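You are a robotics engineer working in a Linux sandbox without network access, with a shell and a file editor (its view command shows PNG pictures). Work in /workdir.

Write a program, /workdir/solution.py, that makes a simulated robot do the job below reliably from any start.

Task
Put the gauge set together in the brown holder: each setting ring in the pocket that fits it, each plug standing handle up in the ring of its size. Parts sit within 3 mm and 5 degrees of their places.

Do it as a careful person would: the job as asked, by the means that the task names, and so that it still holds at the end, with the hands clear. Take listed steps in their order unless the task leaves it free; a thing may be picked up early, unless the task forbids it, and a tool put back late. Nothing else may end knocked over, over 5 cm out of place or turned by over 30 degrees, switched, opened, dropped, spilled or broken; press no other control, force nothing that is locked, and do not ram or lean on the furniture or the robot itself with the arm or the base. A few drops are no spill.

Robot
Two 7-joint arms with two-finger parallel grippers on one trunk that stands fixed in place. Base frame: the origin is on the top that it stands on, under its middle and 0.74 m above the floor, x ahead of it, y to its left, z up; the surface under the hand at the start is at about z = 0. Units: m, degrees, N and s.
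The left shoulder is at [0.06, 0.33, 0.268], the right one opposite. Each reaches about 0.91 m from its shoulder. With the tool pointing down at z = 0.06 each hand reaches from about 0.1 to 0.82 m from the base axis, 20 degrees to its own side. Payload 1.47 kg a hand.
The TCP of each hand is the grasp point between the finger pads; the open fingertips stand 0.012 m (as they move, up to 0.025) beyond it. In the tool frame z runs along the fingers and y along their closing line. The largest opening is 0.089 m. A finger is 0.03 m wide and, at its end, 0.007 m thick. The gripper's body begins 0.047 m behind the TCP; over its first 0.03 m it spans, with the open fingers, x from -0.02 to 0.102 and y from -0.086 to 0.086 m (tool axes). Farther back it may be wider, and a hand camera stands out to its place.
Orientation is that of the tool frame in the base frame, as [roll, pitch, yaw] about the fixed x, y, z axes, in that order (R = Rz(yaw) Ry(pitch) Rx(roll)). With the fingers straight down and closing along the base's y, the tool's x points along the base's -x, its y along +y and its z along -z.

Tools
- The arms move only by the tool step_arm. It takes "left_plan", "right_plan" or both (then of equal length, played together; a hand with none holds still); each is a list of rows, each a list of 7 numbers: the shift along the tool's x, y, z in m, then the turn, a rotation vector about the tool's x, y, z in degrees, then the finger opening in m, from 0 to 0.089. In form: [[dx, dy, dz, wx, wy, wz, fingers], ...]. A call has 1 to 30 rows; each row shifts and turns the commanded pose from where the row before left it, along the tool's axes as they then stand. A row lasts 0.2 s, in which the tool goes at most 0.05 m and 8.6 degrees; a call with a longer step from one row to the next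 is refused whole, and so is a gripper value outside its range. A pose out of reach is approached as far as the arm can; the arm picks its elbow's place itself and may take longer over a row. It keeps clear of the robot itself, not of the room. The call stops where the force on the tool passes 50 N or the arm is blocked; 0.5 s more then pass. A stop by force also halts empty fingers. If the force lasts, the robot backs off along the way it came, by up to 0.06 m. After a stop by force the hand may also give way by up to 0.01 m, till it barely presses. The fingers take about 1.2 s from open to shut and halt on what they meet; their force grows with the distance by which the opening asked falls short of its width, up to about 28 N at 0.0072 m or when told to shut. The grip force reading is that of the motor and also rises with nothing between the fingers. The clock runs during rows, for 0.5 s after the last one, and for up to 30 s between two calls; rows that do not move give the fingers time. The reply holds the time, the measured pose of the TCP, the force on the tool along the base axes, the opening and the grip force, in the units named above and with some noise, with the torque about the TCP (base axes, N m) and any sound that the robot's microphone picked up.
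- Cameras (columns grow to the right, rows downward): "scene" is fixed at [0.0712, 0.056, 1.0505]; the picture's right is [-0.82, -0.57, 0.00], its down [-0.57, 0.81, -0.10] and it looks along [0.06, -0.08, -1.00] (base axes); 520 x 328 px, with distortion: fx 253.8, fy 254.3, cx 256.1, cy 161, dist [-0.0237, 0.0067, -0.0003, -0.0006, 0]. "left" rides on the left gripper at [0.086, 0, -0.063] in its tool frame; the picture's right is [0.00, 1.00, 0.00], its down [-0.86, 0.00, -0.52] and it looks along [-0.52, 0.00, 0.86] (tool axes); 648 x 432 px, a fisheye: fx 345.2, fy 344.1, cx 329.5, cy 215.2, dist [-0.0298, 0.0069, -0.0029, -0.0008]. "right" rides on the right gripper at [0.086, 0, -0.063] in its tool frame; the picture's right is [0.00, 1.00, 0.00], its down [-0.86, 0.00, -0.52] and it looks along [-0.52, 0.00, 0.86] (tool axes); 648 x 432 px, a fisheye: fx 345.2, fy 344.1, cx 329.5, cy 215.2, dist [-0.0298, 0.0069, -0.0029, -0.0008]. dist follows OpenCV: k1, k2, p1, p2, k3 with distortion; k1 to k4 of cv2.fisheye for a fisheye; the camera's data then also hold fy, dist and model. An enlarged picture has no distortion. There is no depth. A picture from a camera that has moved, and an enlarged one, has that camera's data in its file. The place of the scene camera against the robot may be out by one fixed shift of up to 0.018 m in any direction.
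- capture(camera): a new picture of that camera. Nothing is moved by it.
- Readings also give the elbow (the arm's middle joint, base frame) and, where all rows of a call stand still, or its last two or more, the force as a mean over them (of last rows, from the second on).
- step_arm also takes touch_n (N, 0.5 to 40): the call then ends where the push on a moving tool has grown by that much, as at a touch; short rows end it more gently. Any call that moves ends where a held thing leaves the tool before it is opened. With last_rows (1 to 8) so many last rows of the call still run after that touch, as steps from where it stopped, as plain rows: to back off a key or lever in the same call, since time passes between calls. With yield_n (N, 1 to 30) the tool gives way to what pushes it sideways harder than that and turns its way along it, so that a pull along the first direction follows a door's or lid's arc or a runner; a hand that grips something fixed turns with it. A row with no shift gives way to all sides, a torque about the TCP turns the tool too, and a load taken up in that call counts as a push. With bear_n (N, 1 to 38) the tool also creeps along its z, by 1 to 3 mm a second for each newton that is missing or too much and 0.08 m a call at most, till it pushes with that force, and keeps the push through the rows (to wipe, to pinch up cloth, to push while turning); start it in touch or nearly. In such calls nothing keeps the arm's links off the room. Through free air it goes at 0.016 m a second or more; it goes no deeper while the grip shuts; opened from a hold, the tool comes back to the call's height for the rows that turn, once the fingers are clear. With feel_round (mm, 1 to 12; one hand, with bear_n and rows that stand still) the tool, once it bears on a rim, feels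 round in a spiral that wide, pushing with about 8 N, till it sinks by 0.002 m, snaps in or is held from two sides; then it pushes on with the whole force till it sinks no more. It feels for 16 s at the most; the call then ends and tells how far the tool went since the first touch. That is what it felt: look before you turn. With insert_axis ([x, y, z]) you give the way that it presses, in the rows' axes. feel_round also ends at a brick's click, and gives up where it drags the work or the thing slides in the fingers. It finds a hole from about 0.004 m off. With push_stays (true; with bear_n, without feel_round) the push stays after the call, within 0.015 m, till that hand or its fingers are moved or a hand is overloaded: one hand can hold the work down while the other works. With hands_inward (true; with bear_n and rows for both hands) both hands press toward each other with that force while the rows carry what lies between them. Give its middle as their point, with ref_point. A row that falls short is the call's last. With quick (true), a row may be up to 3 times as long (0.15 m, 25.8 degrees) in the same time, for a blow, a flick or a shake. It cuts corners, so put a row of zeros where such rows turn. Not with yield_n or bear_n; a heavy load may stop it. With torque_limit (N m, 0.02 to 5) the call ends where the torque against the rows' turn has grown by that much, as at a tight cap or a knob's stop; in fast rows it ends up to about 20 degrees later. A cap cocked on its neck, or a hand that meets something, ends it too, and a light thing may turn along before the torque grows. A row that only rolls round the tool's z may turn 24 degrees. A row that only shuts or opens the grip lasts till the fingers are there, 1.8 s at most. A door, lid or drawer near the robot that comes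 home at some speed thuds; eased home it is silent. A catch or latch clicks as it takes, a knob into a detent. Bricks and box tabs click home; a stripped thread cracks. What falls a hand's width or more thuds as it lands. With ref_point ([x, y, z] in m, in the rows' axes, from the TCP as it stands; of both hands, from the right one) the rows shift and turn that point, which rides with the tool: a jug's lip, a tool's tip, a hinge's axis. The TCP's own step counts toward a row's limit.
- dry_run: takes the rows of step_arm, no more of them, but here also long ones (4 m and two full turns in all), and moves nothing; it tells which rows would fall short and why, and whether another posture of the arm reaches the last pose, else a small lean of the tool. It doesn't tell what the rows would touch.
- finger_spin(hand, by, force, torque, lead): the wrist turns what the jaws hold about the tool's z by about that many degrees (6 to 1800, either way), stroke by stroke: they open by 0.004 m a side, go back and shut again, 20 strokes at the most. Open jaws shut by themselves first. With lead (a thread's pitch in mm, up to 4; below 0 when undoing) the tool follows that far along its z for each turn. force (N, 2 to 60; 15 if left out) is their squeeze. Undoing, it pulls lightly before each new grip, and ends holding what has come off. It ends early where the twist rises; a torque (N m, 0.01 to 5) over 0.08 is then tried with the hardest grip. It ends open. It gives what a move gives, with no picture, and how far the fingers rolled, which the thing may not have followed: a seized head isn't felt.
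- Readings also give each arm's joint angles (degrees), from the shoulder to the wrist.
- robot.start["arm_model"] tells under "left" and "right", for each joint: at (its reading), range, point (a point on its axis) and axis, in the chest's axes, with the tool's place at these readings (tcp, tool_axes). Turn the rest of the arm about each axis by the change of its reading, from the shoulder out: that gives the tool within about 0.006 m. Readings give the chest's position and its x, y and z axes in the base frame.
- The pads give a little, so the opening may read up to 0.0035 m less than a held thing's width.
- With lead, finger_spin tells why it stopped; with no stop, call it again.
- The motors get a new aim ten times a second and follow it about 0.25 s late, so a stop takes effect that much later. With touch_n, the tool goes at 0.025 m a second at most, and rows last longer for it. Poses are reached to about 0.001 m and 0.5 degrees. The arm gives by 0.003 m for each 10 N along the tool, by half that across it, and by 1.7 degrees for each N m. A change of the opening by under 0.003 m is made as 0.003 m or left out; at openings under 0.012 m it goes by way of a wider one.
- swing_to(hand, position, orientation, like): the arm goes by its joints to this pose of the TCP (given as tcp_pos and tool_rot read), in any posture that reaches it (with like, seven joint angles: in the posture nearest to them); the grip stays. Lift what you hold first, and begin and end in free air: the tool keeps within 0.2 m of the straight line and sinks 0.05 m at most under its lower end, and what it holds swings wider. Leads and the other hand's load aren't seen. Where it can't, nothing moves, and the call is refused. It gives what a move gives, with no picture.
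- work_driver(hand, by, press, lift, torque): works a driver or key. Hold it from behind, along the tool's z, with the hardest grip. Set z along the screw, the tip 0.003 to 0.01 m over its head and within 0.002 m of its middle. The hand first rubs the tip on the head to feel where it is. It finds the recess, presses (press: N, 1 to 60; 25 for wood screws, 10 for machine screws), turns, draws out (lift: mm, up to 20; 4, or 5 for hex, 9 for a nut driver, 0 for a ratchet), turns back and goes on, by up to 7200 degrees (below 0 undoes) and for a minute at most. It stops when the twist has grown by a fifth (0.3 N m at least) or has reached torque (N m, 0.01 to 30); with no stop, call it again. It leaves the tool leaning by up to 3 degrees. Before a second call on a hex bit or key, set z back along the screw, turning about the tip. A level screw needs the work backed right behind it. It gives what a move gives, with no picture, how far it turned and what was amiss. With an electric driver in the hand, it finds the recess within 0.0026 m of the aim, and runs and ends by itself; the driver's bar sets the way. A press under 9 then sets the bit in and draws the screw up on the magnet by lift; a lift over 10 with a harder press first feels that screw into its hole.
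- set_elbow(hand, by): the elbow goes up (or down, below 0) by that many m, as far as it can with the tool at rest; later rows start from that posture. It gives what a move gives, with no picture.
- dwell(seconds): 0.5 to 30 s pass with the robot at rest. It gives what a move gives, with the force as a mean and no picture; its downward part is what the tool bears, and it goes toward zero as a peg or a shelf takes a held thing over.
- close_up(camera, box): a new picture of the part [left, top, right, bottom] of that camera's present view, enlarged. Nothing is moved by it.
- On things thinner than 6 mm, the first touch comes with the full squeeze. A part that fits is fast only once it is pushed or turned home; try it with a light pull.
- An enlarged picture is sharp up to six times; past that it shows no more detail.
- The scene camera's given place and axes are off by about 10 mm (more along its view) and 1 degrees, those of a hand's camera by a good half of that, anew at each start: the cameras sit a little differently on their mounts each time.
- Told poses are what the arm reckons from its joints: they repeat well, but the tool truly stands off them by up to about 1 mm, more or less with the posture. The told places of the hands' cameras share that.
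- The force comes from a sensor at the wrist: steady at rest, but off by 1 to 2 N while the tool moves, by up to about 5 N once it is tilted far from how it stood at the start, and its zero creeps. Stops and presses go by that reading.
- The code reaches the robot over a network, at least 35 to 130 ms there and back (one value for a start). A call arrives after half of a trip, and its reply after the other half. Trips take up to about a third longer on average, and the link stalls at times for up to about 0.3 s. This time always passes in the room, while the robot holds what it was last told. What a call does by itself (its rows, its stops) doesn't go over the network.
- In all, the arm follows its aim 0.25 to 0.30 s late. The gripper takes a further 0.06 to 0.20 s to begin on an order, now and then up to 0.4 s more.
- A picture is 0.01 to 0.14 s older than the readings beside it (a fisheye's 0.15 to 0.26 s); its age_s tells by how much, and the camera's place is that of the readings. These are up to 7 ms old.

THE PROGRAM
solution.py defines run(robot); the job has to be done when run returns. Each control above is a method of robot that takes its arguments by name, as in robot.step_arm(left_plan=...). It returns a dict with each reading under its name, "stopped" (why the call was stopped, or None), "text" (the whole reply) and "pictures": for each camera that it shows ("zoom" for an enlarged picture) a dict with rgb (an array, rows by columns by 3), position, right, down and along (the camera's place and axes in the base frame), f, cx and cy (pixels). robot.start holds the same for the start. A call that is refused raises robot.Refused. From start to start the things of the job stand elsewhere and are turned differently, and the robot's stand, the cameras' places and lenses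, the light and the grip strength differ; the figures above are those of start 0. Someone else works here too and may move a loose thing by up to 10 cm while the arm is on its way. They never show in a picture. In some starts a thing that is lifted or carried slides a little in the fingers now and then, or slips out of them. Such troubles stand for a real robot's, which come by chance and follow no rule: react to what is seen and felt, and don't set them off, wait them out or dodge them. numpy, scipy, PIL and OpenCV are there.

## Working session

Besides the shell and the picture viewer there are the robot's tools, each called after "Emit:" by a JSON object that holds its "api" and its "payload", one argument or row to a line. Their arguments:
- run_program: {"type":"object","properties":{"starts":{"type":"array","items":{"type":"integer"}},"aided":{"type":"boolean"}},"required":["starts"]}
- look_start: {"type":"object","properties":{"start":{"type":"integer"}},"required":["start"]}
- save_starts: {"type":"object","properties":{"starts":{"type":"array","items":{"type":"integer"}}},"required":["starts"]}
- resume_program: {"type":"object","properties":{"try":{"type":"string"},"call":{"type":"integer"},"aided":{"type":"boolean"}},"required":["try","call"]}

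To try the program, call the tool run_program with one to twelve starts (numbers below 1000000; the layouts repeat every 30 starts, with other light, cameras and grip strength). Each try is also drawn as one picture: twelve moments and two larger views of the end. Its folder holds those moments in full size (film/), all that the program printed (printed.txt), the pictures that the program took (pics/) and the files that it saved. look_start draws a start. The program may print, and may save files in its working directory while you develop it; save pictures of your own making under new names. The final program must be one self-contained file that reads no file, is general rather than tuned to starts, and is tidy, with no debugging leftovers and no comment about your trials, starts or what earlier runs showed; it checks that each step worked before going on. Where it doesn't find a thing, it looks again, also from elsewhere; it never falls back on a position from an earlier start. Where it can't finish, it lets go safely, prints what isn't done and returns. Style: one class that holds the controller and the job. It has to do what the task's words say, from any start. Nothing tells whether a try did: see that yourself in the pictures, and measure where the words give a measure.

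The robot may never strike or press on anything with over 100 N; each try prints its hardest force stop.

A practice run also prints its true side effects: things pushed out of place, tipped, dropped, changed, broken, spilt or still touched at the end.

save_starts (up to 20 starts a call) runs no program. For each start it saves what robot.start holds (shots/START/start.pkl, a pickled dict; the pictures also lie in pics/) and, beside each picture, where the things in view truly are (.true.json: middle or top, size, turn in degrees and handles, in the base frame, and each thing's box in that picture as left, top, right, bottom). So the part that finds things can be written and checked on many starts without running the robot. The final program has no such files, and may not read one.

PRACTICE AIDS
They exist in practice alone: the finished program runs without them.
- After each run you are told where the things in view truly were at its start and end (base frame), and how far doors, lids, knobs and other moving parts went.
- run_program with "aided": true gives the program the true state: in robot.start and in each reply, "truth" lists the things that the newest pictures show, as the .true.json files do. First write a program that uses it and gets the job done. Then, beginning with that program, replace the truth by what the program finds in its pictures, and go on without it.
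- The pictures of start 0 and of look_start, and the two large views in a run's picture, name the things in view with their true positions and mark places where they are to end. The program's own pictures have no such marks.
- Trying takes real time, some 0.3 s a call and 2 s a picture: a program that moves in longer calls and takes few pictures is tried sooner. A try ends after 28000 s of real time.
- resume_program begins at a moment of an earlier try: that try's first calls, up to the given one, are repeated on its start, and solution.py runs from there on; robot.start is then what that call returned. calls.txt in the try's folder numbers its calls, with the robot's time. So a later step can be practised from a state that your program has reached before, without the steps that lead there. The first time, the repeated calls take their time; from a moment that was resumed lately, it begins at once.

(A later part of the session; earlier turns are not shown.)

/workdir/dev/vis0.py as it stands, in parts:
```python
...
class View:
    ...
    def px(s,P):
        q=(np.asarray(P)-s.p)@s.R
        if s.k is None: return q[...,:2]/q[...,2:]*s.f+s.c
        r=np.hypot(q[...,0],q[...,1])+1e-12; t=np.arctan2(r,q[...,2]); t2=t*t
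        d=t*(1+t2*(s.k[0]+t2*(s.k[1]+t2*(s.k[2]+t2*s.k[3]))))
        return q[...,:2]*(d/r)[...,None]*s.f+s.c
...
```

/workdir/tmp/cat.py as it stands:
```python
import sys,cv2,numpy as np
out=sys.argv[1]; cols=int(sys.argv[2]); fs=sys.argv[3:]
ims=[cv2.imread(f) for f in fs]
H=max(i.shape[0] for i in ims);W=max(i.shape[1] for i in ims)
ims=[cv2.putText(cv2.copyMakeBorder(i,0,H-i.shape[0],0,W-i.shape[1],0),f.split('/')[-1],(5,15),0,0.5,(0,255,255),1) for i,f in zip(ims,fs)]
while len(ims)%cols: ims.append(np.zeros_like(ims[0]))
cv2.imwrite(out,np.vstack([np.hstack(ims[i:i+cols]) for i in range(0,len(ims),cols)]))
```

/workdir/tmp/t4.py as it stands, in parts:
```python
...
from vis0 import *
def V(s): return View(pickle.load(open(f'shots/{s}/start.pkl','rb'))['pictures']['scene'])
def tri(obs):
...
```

```bash
cd /workdir/runs/007_start0; grep -v "joints allow\|^left_\|^chest" printed.txt | sed 's/\[[-0-9., ]*\]$//' | cut -c1-260; ls pics | grep png | tr '\n' ' '
```

```text
go right [ 0.364 -0.143  0.09 ] -> [ 0.3639 -0.1435  0.0895] [-180.0, -0.1, 180.0] None F [0.1, 0.0, 0.1] w 0.0748 0.0 
go right [ 0.364 -0.143  0.09 ] -> [ 0.3648 -0.1427  0.0907] [-180.0, 0.0, 180.0] None F [-0.2, -0.2, 0.0] w 0.0748 0.0 
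go right [ 0.364 -0.143  0.09 ] -> [ 0.3633 -0.1427  0.0898] [-180.0, 0.0, 180.0] None F [0.1, 0.1, 0.0] w 0.0748 0.0 
go right [ 0.364 -0.143  0.09 ] -> [ 0.3638 -0.1436  0.0898] [-180.0, 0.0, 180.0] None F [-0.1, -0.1, 0.2] w 0.0748 0.1 
go right [ 0.364  -0.143   0.0334] -> [ 0.3646 -0.1429  0.0334] [-180.0, 0.0, 180.0] None F [0.0, 0.0, 0.1] w 0.0748 0.1 
go right [ 0.3646 -0.1429  0.0334] -> [ 0.3646 -0.1431  0.0335] [-180.0, 0.0, 180.0] None F [-0.1, -0.1, 0.0] w 0.0436 27.9 
go right [ 0.364 -0.143  0.1  ] -> [ 0.3646 -0.1429  0.1001] [179.9, 0.0, 180.0] None F [-0.2, -0.2, -2.0] w 0.0436 27.4 
   truth [0.364, -0.143, 0.075] 0 -72.0 F [-0.2, 0.0, -2.2] [0.0, -0.02, 0.0] [0.3645, -0.143, 0.0998] 0.0436
go right [ 0.2261 -0.1019  0.1   ] -> [ 0.2253 -0.1017  0.0997] [180.0, 0.1, 179.9] None F [0.1, 0.0, -2.0] w 0.0436 27.8 
== off 
go right [ 0.2261 -0.1019  0.0554] -> [ 0.2259 -0.1019  0.0557] [-179.9, 0.2, 179.9] None F [0.0, -0.2, -1.7] w 0.0436 27.0 
go right [ 0.2261 -0.1019  0.0554] -> [ 0.2259 -0.1019  0.0552] [-179.9, 0.2, 179.9] None F [-0.1, -0.1, -1.7] w 0.0436 26.9 
go right [ 0.2261 -0.1019  0.0374] -> [ 0.2263 -0.1016  0.0524] [180.0, 0.2, 179.9] stopped in row 3 (right hand): the force on the tool changed by as much as was asked; the commanded pose now lies on the row's line, as far along as the tool got F [0.0, 0.0, -
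   truth [0.226, -0.101, 0.028] 1 -72.0 F [0.0, 0.1, -2.3] [-0.02, 0.0, 0.0] [0.2263, -0.1016, 0.0524] 0.0436
== off 
go right [ 0.2271 -0.1019  0.0554] -> [ 0.2276 -0.1019  0.0549] [179.9, -0.5, -179.6] None F [-0.1, 0.0, -1.9] w 0.0436 27.6 
go right [ 0.2271 -0.1019  0.0554] -> [ 0.2273 -0.1022  0.0559] [-179.9, 0.2, 179.9] None F [-0.1, -0.1, -2.0] w 0.0436 26.7 
go right [ 0.2271 -0.1019  0.0374] -> [ 0.227  -0.1017  0.0525] [-179.9, 0.2, 179.9] stopped in row 4 (right hand): the force on the tool changed by as much as was asked; the commanded pose now lies on the row's line, as far along as the tool got F [0.1, 0.2, 
   truth [0.227, -0.102, 0.028] 2 -72.0 F [0.0, 0.1, -2.2] [-0.01, 0.0, 0.0] [0.2271, -0.1017, 0.0525] 0.0436
== off 
go right [ 0.2261 -0.1009  0.0554] -> [ 0.2262 -0.1015  0.0553] [179.7, -0.1, -180.0] None F [0.0, 0.1, -2.1] w 0.0436 28.0 
go right [ 0.2261 -0.1009  0.0554] -> [ 0.2259 -0.1001  0.0547] [-179.9, 0.2, 179.9] None F [-0.2, -0.1, -1.8] w 0.0436 28.1 
go right [ 0.2261 -0.1009  0.0374] -> [ 0.2258 -0.1001  0.0529] [-179.9, 0.2, 179.9] stopped in row 4 (right hand): the force on the tool changed by as much as was asked; the commanded pose now lies on the row's line, as far along as the tool got F [0.0, -0.1,
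   truth [0.226, -0.1, 0.028] 1 -72.0 F [-0.2, 0.0, -1.6] [0.0, -0.04, 0.0] [0.2259, -0.1, 0.053] 0.0436
== off 
go right [ 0.2243 -0.1019  0.0554] -> [ 0.2244 -0.1029  0.0547] [-179.9, 0.2, 179.9] None F [-0.3, -0.1, -2.1] w 0.0436 27.6 
go right [ 0.2243 -0.1019  0.0554] -> [ 0.2238 -0.1021  0.0554] [179.6, -0.1, 179.9] None F [0.0, 0.0, -2.0] w 0.0436 26.9 
go right [ 0.2243 -0.1019  0.0374] -> [ 0.2242 -0.1018  0.0521] [179.6, -0.1, 179.9] stopped in row 4 (right hand): the force on the tool changed by as much as was asked; the commanded pose now lies on the row's line, as far along as the tool got F [0.0, 0.0, 
   truth [0.224, -0.102, 0.028] 1 -72.0 F [-0.1, 0.1, -2.0] [-0.01, -0.01, 0.0] [0.2242, -0.1018, 0.0521] 0.0436
== off 
go right [ 0.2261 -0.1044  0.0554] -> [ 0.2264 -0.1045  0.0555] [-179.9, 0.2, -179.6] None F [-0.2, 0.2, -2.0] w 0.0436 27.3 
go right [ 0.2261 -0.1044  0.0554] -> [ 0.2265 -0.1042  0.055 ] [-179.7, -0.2, 179.9] None F [-0.1, 0.0, -2.2] w 0.0436 27.3 
go right [ 0.2261 -0.1044  0.0374] -> [ 0.2265 -0.1036  0.0522] [-179.7, -0.2, 179.9] stopped in row 4 (right hand): the force on the tool changed by as much as was asked; the commanded pose now lies on the row's line, as far along as the tool got F [0.2, 0.3,
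   truth [0.226, -0.104, 0.028] 1 -72.0 F [0.3, 0.4, -0.8] [-0.02, -0.01, 0.0] [0.2264, -0.1037, 0.0523] 0.0436
time: 43.0
right_tcp_pos: 
right_tool_rot: 
right_contact_force: 
right_mean force: 
right_ft_torque: 
right_width: 0.0436
right_grip_force: 27.5
right_joint angles: 
right_elbow: 
the right tool went since the first touch: 
stopped in row 5 (right hand): it sank and bears again, or is held from two sides; the commanded pose is now the measured one
   truth [0.225, -0.102, 0.021] 0 -72.0 F [-0.1, 0.0, -2.0] [0.0, -0.01, 0.0] [0.225, -0.1021, 0.0451] 0.0436
go right [ 0.225  -0.1021  0.0451] -> [ 0.225  -0.102   0.0451] [179.9, -0.5, 180.0] None F [-0.2, 0.0, -0.1] w 0.0584 0.1 
   truth [0.225, -0.102, 0.021] 0 -72.0 F [-0.2, -0.1, -0.2] [0.01, -0.03, 0.0] [0.225, -0.102, 0.0451] 0.0584
go right [ 0.2261 -0.1019  0.16  ] -> [ 0.2264 -0.1014  0.1605] [179.9, 0.0, 179.9] None F [-0.1, -0.1, 0.0] w 0.0584 0.0 
go right [ 0.334 -0.306  0.15 ] -> [ 0.3339 -0.3071  0.1495] [-179.9, 0.1, 87.2] None F [-0.3, 0.2, -0.1] w 0.0404 0.1 
go right [ 0.334 -0.306  0.073] -> [ 0.3337 -0.3054  0.0733] [-180.0, -0.1, 86.8] None F [0.0, -0.1, 0.1] w 0.0404 0.2 
go right [ 0.3337 -0.3054  0.0733] -> [ 0.3338 -0.3054  0.0734] [-180.0, -0.1, 86.8] None F [0.3, -0.1, 0.0] w 0.0148 27.9 
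go right [ 0.334 -0.306  0.13 ] -> [ 0.3338 -0.3062  0.1305] [-179.9, 0.1, 87.3] None F [-0.1, 0.0, -0.8] w 0.0148 28.4 
   truth [0.334, -0.307, 0.1] 0 -92.0 F [-0.1, 0.3, -0.5] [-0.05, -0.02, -0.01] [0.3337, -0.3062, 0.1302] 0.0148
go right [ 0.2261 -0.1019  0.13  ] -> [ 0.2269 -0.1008  0.1296] [179.8, -0.1, 86.7] None F [-0.1, 0.0, -0.6] w 0.0148 28.3 
== off 
go right [ 0.2261 -0.1019  0.1   ] -> [ 0.2267 -0.1028  0.1   ] [179.9, 0.0, 87.2] None F [0.2, 0.2, -0.4] w 0.0148 27.6 
go right [ 0.2261 -0.1019  0.1   ] -> [ 0.226  -0.1014  0.0998] [179.9, 0.0, 87.2] None F [-0.1, -0.2, -0.8] w 0.0148 28.2 
go right [ 0.2261 -0.1019  0.07  ] -> [ 0.2256 -0.1013  0.0938] [-179.9, -0.1, 87.0] stopped in row 6 (right hand): the force on the tool changed by as much as was asked; the commanded pose now lies on the row's line, as far along as the tool got F [0.1, -0.1,
   truth [0.226, -0.102, 0.063] 0 -93.0 F [-0.1, 0.1, -0.8] [-0.02, -0.02, 0.0] [0.2256, -0.1012, 0.0939] 0.0148
== off 
go right [ 0.2268 -0.1019  0.1   ] -> [ 0.2279 -0.1024  0.0999] [-179.9, -0.1, 87.1] None F [-0.5, 0.1, -0.6] w 0.0148 28.0 
go right [ 0.2268 -0.1019  0.1   ] -> [ 0.2263 -0.1019  0.0993] [179.8, 0.3, 86.6] None F [-0.2, -0.1, -0.6] w 0.0148 27.4 
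go right [ 0.2268 -0.1019  0.07  ] -> [ 0.2262 -0.1013  0.0941] [179.8, 0.3, 86.6] stopped in row 5 (right hand): the force on the tool changed by as much as was asked; the commanded pose now lies on the row's line, as far along as the tool got F [-0.5, 0.3, -
   truth [0.226, -0.103, 0.064] 0 -93.0 F [-0.6, 0.3, -0.2] [0.02, 0.02, 0.0] [0.2263, -0.1013, 0.0942] 0.0148
== off 
go right [ 0.2261 -0.1007  0.1   ] -> [ 0.2258 -0.1006  0.1002] [-179.9, -0.1, 87.1] None F [-0.2, 0.1, -0.6] w 0.0148 28.1 
go right [ 0.2261 -0.1007  0.1   ] -> [ 0.2263 -0.1018  0.1   ] [-179.8, -0.1, 87.1] None F [-0.3, 0.0, -0.7] w 0.0148 28.0 
go right [ 0.2261 -0.1007  0.07  ] -> [ 0.226  -0.1014  0.094 ] [-179.9, -0.1, 87.0] stopped in row 5 (right hand): the force on the tool changed by as much as was asked; the commanded pose now lies on the row's line, as far along as the tool got F [-0.3, 0.0,
   truth [0.226, -0.102, 0.064] 0 -93.0 F [-0.2, 0.0, -0.6] [0.0, -0.03, 0.01] [0.2261, -0.1011, 0.094] 0.0148
== off 
go right [ 0.2243 -0.1019  0.1   ] -> [ 0.2244 -0.1019  0.1003] [179.8, 0.3, 87.1] None F [0.0, 0.2, -0.7] w 0.0148 27.9 
go right [ 0.2243 -0.1019  0.1   ] -> [ 0.2244 -0.1018  0.0999] [-179.9, -0.1, 87.0] None F [-0.1, 0.1, -0.8] w 0.0148 28.1 
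go right [ 0.2243 -0.1019  0.07  ] -> [ 0.2247 -0.1017  0.0933] [-179.9, -0.1, 87.1] stopped in row 5 (right hand): the force on the tool changed by as much as was asked; the commanded pose now lies on the row's line, as far along as the tool got F [-0.2, 0.1,
   truth [0.225, -0.103, 0.063] 0 -93.0 F [-0.4, 0.0, -0.5] [0.0, -0.07, 0.0] [0.2247, -0.1016, 0.0934] 0.0148
== off 
go right [ 0.2261 -0.1047  0.1   ] -> [ 0.2263 -0.105   0.1001] [-179.9, -0.1, 86.6] None F [-0.3, 0.1, -0.8] w 0.0148 28.3 
go right [ 0.2261 -0.1047  0.1   ] -> [ 0.2256 -0.1041  0.0999] [179.8, 0.3, 87.1] None F [-0.2, 0.0, -0.4] w 0.0148 28.0 
go right [ 0.2261 -0.1047  0.07  ] -> [ 0.2253 -0.104   0.0954] [179.8, 0.3, 87.1] stopped in row 5 (right hand): the force on the tool changed by as much as was asked; the commanded pose now lies on the row's line, as far along as the tool got F [-0.5, -0.3, 
   truth [0.225, -0.105, 0.065] 1 -93.0 F [-0.4, -0.2, 0.2] [-0.03, -0.04, 0.0] [0.2253, -0.104, 0.0954] 0.0148
time: 90.8
right_tcp_pos: 
right_tool_rot: 
right_contact_force: 
right_mean force: 
right_ft_torque: 
right_width: 0.0148
right_grip_force: 28.0
right_joint angles: 
right_elbow: 
the right tool went since the first touch: 
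stopped in row 5 (right hand): it sank and bears again, or is held from two sides; the commanded pose is now the measured one
   truth [0.225, -0.102, 0.047] 1 -93.0 F [-0.3, 0.0, 0.3] [0.0, -0.03, 0.0] [0.2251, -0.1016, 0.0775] 0.0148
go right [ 0.2251 -0.1016  0.0775] -> [ 0.2251 -0.1016  0.0774] [-179.9, -1.2, 87.3] None F [-0.2, 0.0, 0.1] w 0.0348 0.1 
   truth [0.225, -0.102, 0.047] 0 -93.0 F [-0.4, 0.1, 0.0] [0.0, -0.06, 0.0] [0.2251, -0.1016, 0.0775] 0.0348
go right [ 0.2261 -0.1019  0.16  ] -> [ 0.2259 -0.1012  0.1604] [179.8, -0.1, 87.3] None F [0.0, 0.0, 0.0] w 0.0348 0.0 
   truth [0.225, -0.102, 0.047] 0 -93.0 F [-0.3, 0.0, -0.2] [0.0, -0.04, 0.0] [0.2259, -0.1014, 0.1601] 0.0348
000_left.png 000_right.png 000_scene.png 006_right.png 008_right.png 010_right.png 013_right.png 016_right.png 017_zoom.png 049_right.png 051_right.png 054_right.png 056_right.png 058_right.png 062_right.png 063_zoom.png 094_right.png 
```

```bash
cd /workdir; P=runs/007_start0/pics; python3 tmp/cat.py tmp/a.png 3 $P/006_right.png $P/010_right.png $P/016_right.png $P/051_right.png $P/056_right.png $P/062_right.png; python3 tmp/cat.py tmp/b.png 2 $P/017_zoom.png $P/063_zoom.png
```

```text
(no output)
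```

View /workdir/tmp/a.png

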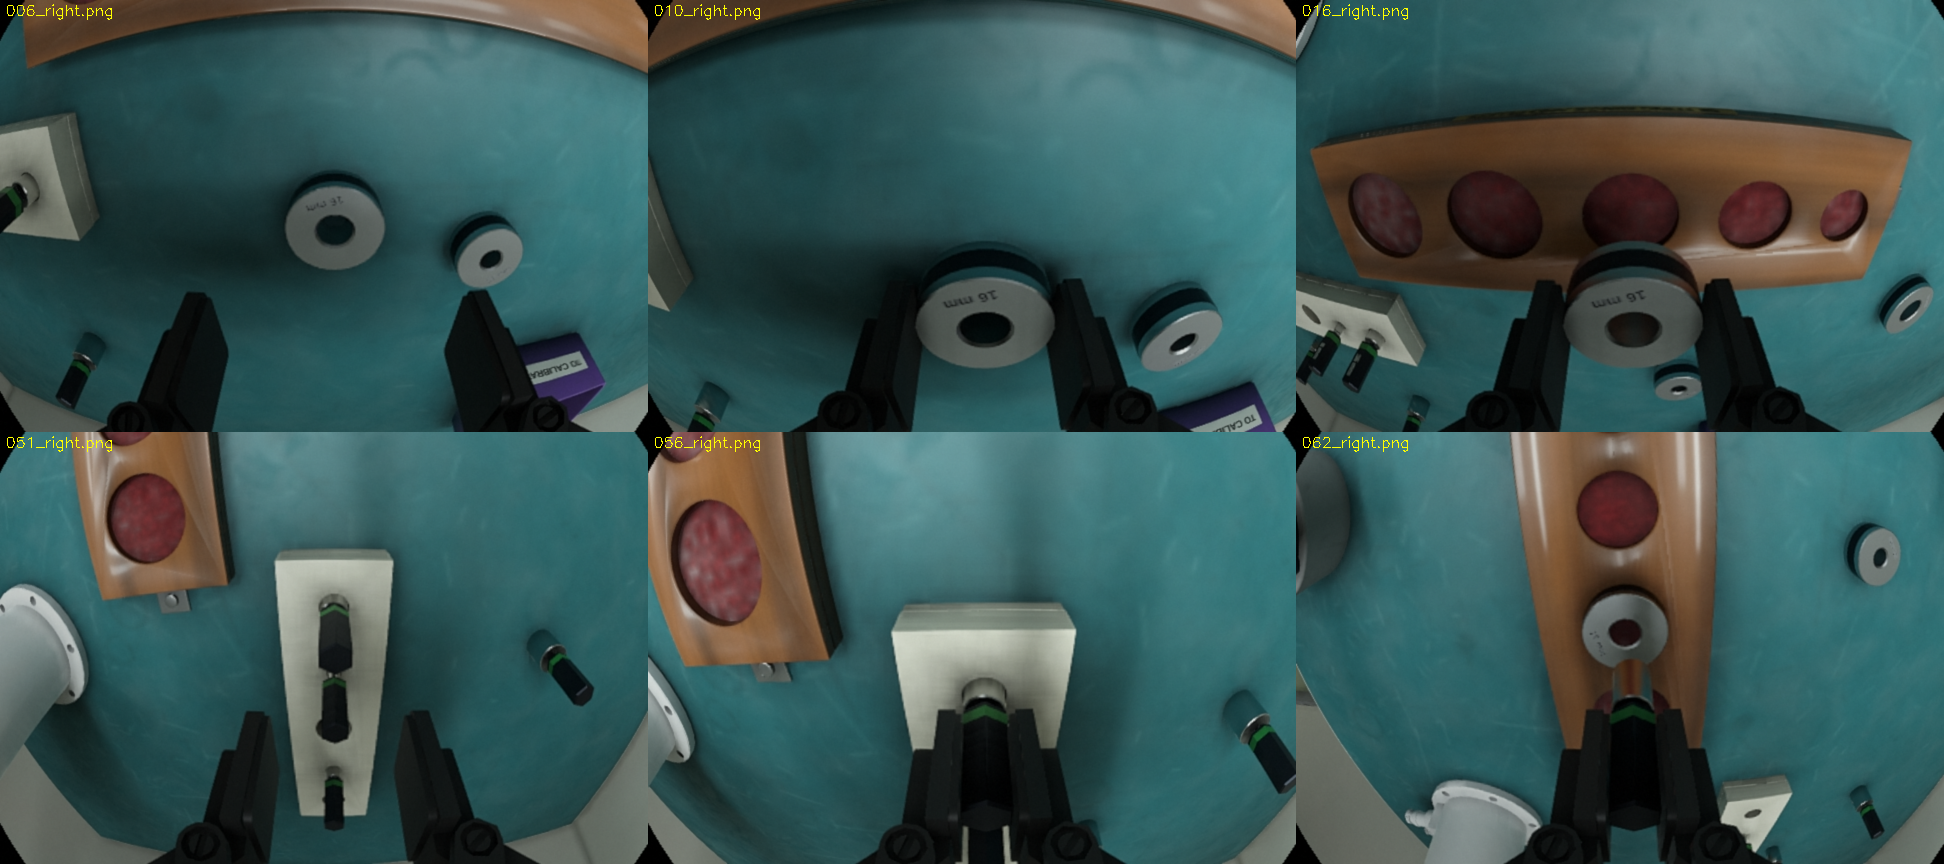

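View /workdir/tmp/b.png

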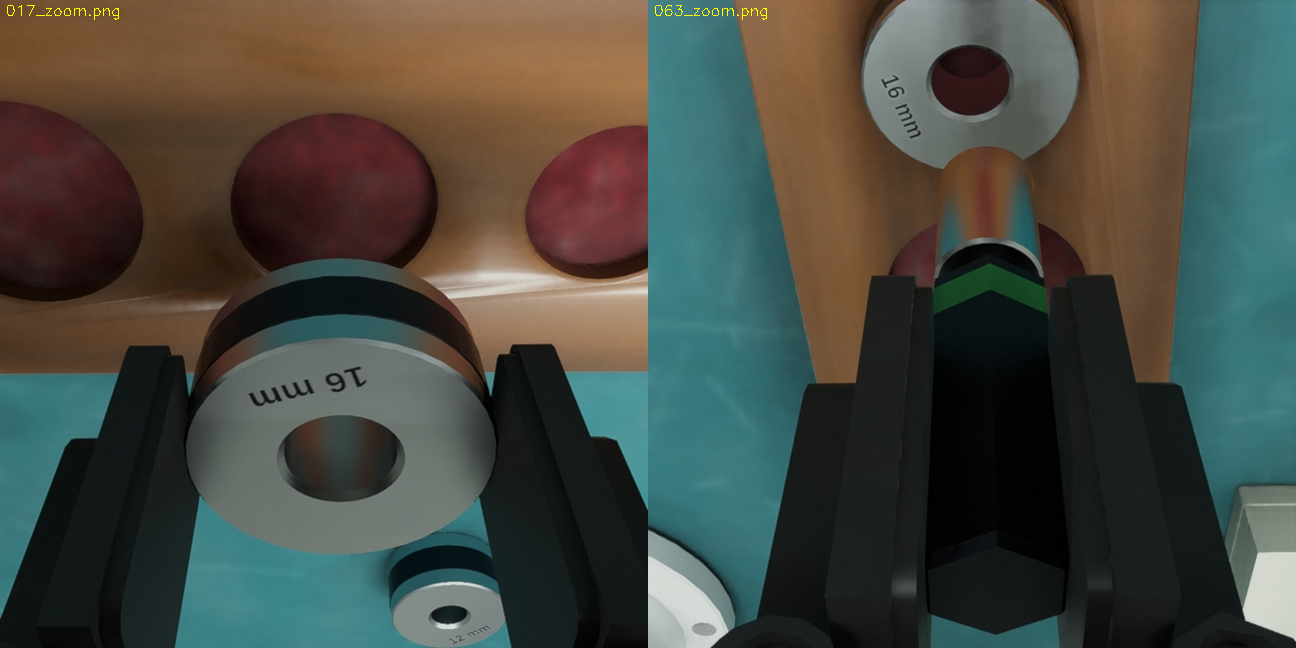

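```bash
cd /workdir; cat > tmp/t7.py <<'E'
import sys; sys.path.insert(0,'dev')
from vis0 import *
xs=np.arange(1.0,-0.3,-0.004); ys=np.arange(1.0,-1.1,-0.004)
G=np.stack(np.broadcast_arrays(xs[:,None],ys[None,:],0.),-1)
ims=[]
for s in [0,2,7,14,15,16,21,22,24,25,28,29]:
    d=pickle.load(open(f'shots/{s}/start.pkl','rb'))
    out=np.zeros(G.shape,np.uint8)
    for c in ['left','right','scene']:
        v=View(d['pictures'][c]); uv=v.px(G).astype(np.float32)
        im=cv2.remap(v.pic['rgb'],uv[...,0],uv[...,1],cv2.INTER_LINEAR)
        teal=lambda i:(i[...,1].astype(float)-i[...,0])>0.25*i[...,1]
        m=(im.sum(2)>0)&(~teal(out))
        out[m]=im[m]
    out=np.ascontiguousarray(out[...,::-1])
    for x in np.arange(-0.2,1,0.2): cv2.line(out,(0,int((1-x)/0.004)),(8,int((1-x)/0.004)),(0,0,255)); cv2.putText(out,'%.1f'%x,(10,int((1-x)/0.004)+4),0,0.35,(0,0,255))
    for y in np.arange(-1,1,0.2): cv2.line(out,(int((1-y)/0.004),0),(int((1-y)/0.004),8),(0,0,255)); cv2.putText(out,'%.1f'%y,(int((1-y)/0.004)-10,20),0,0.35,(0,0,255))
    cv2.putText(out,str(s),(480,310),0,0.7,(0,255,255),2)
    ims.append(out)
cv2.imwrite('tmp/a.png',np.vstack([np.hstack(ims[i:i+3]) for i in range(0,12,3)]))
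E
python3 tmp/t7.py
```

```text
(no output)
```

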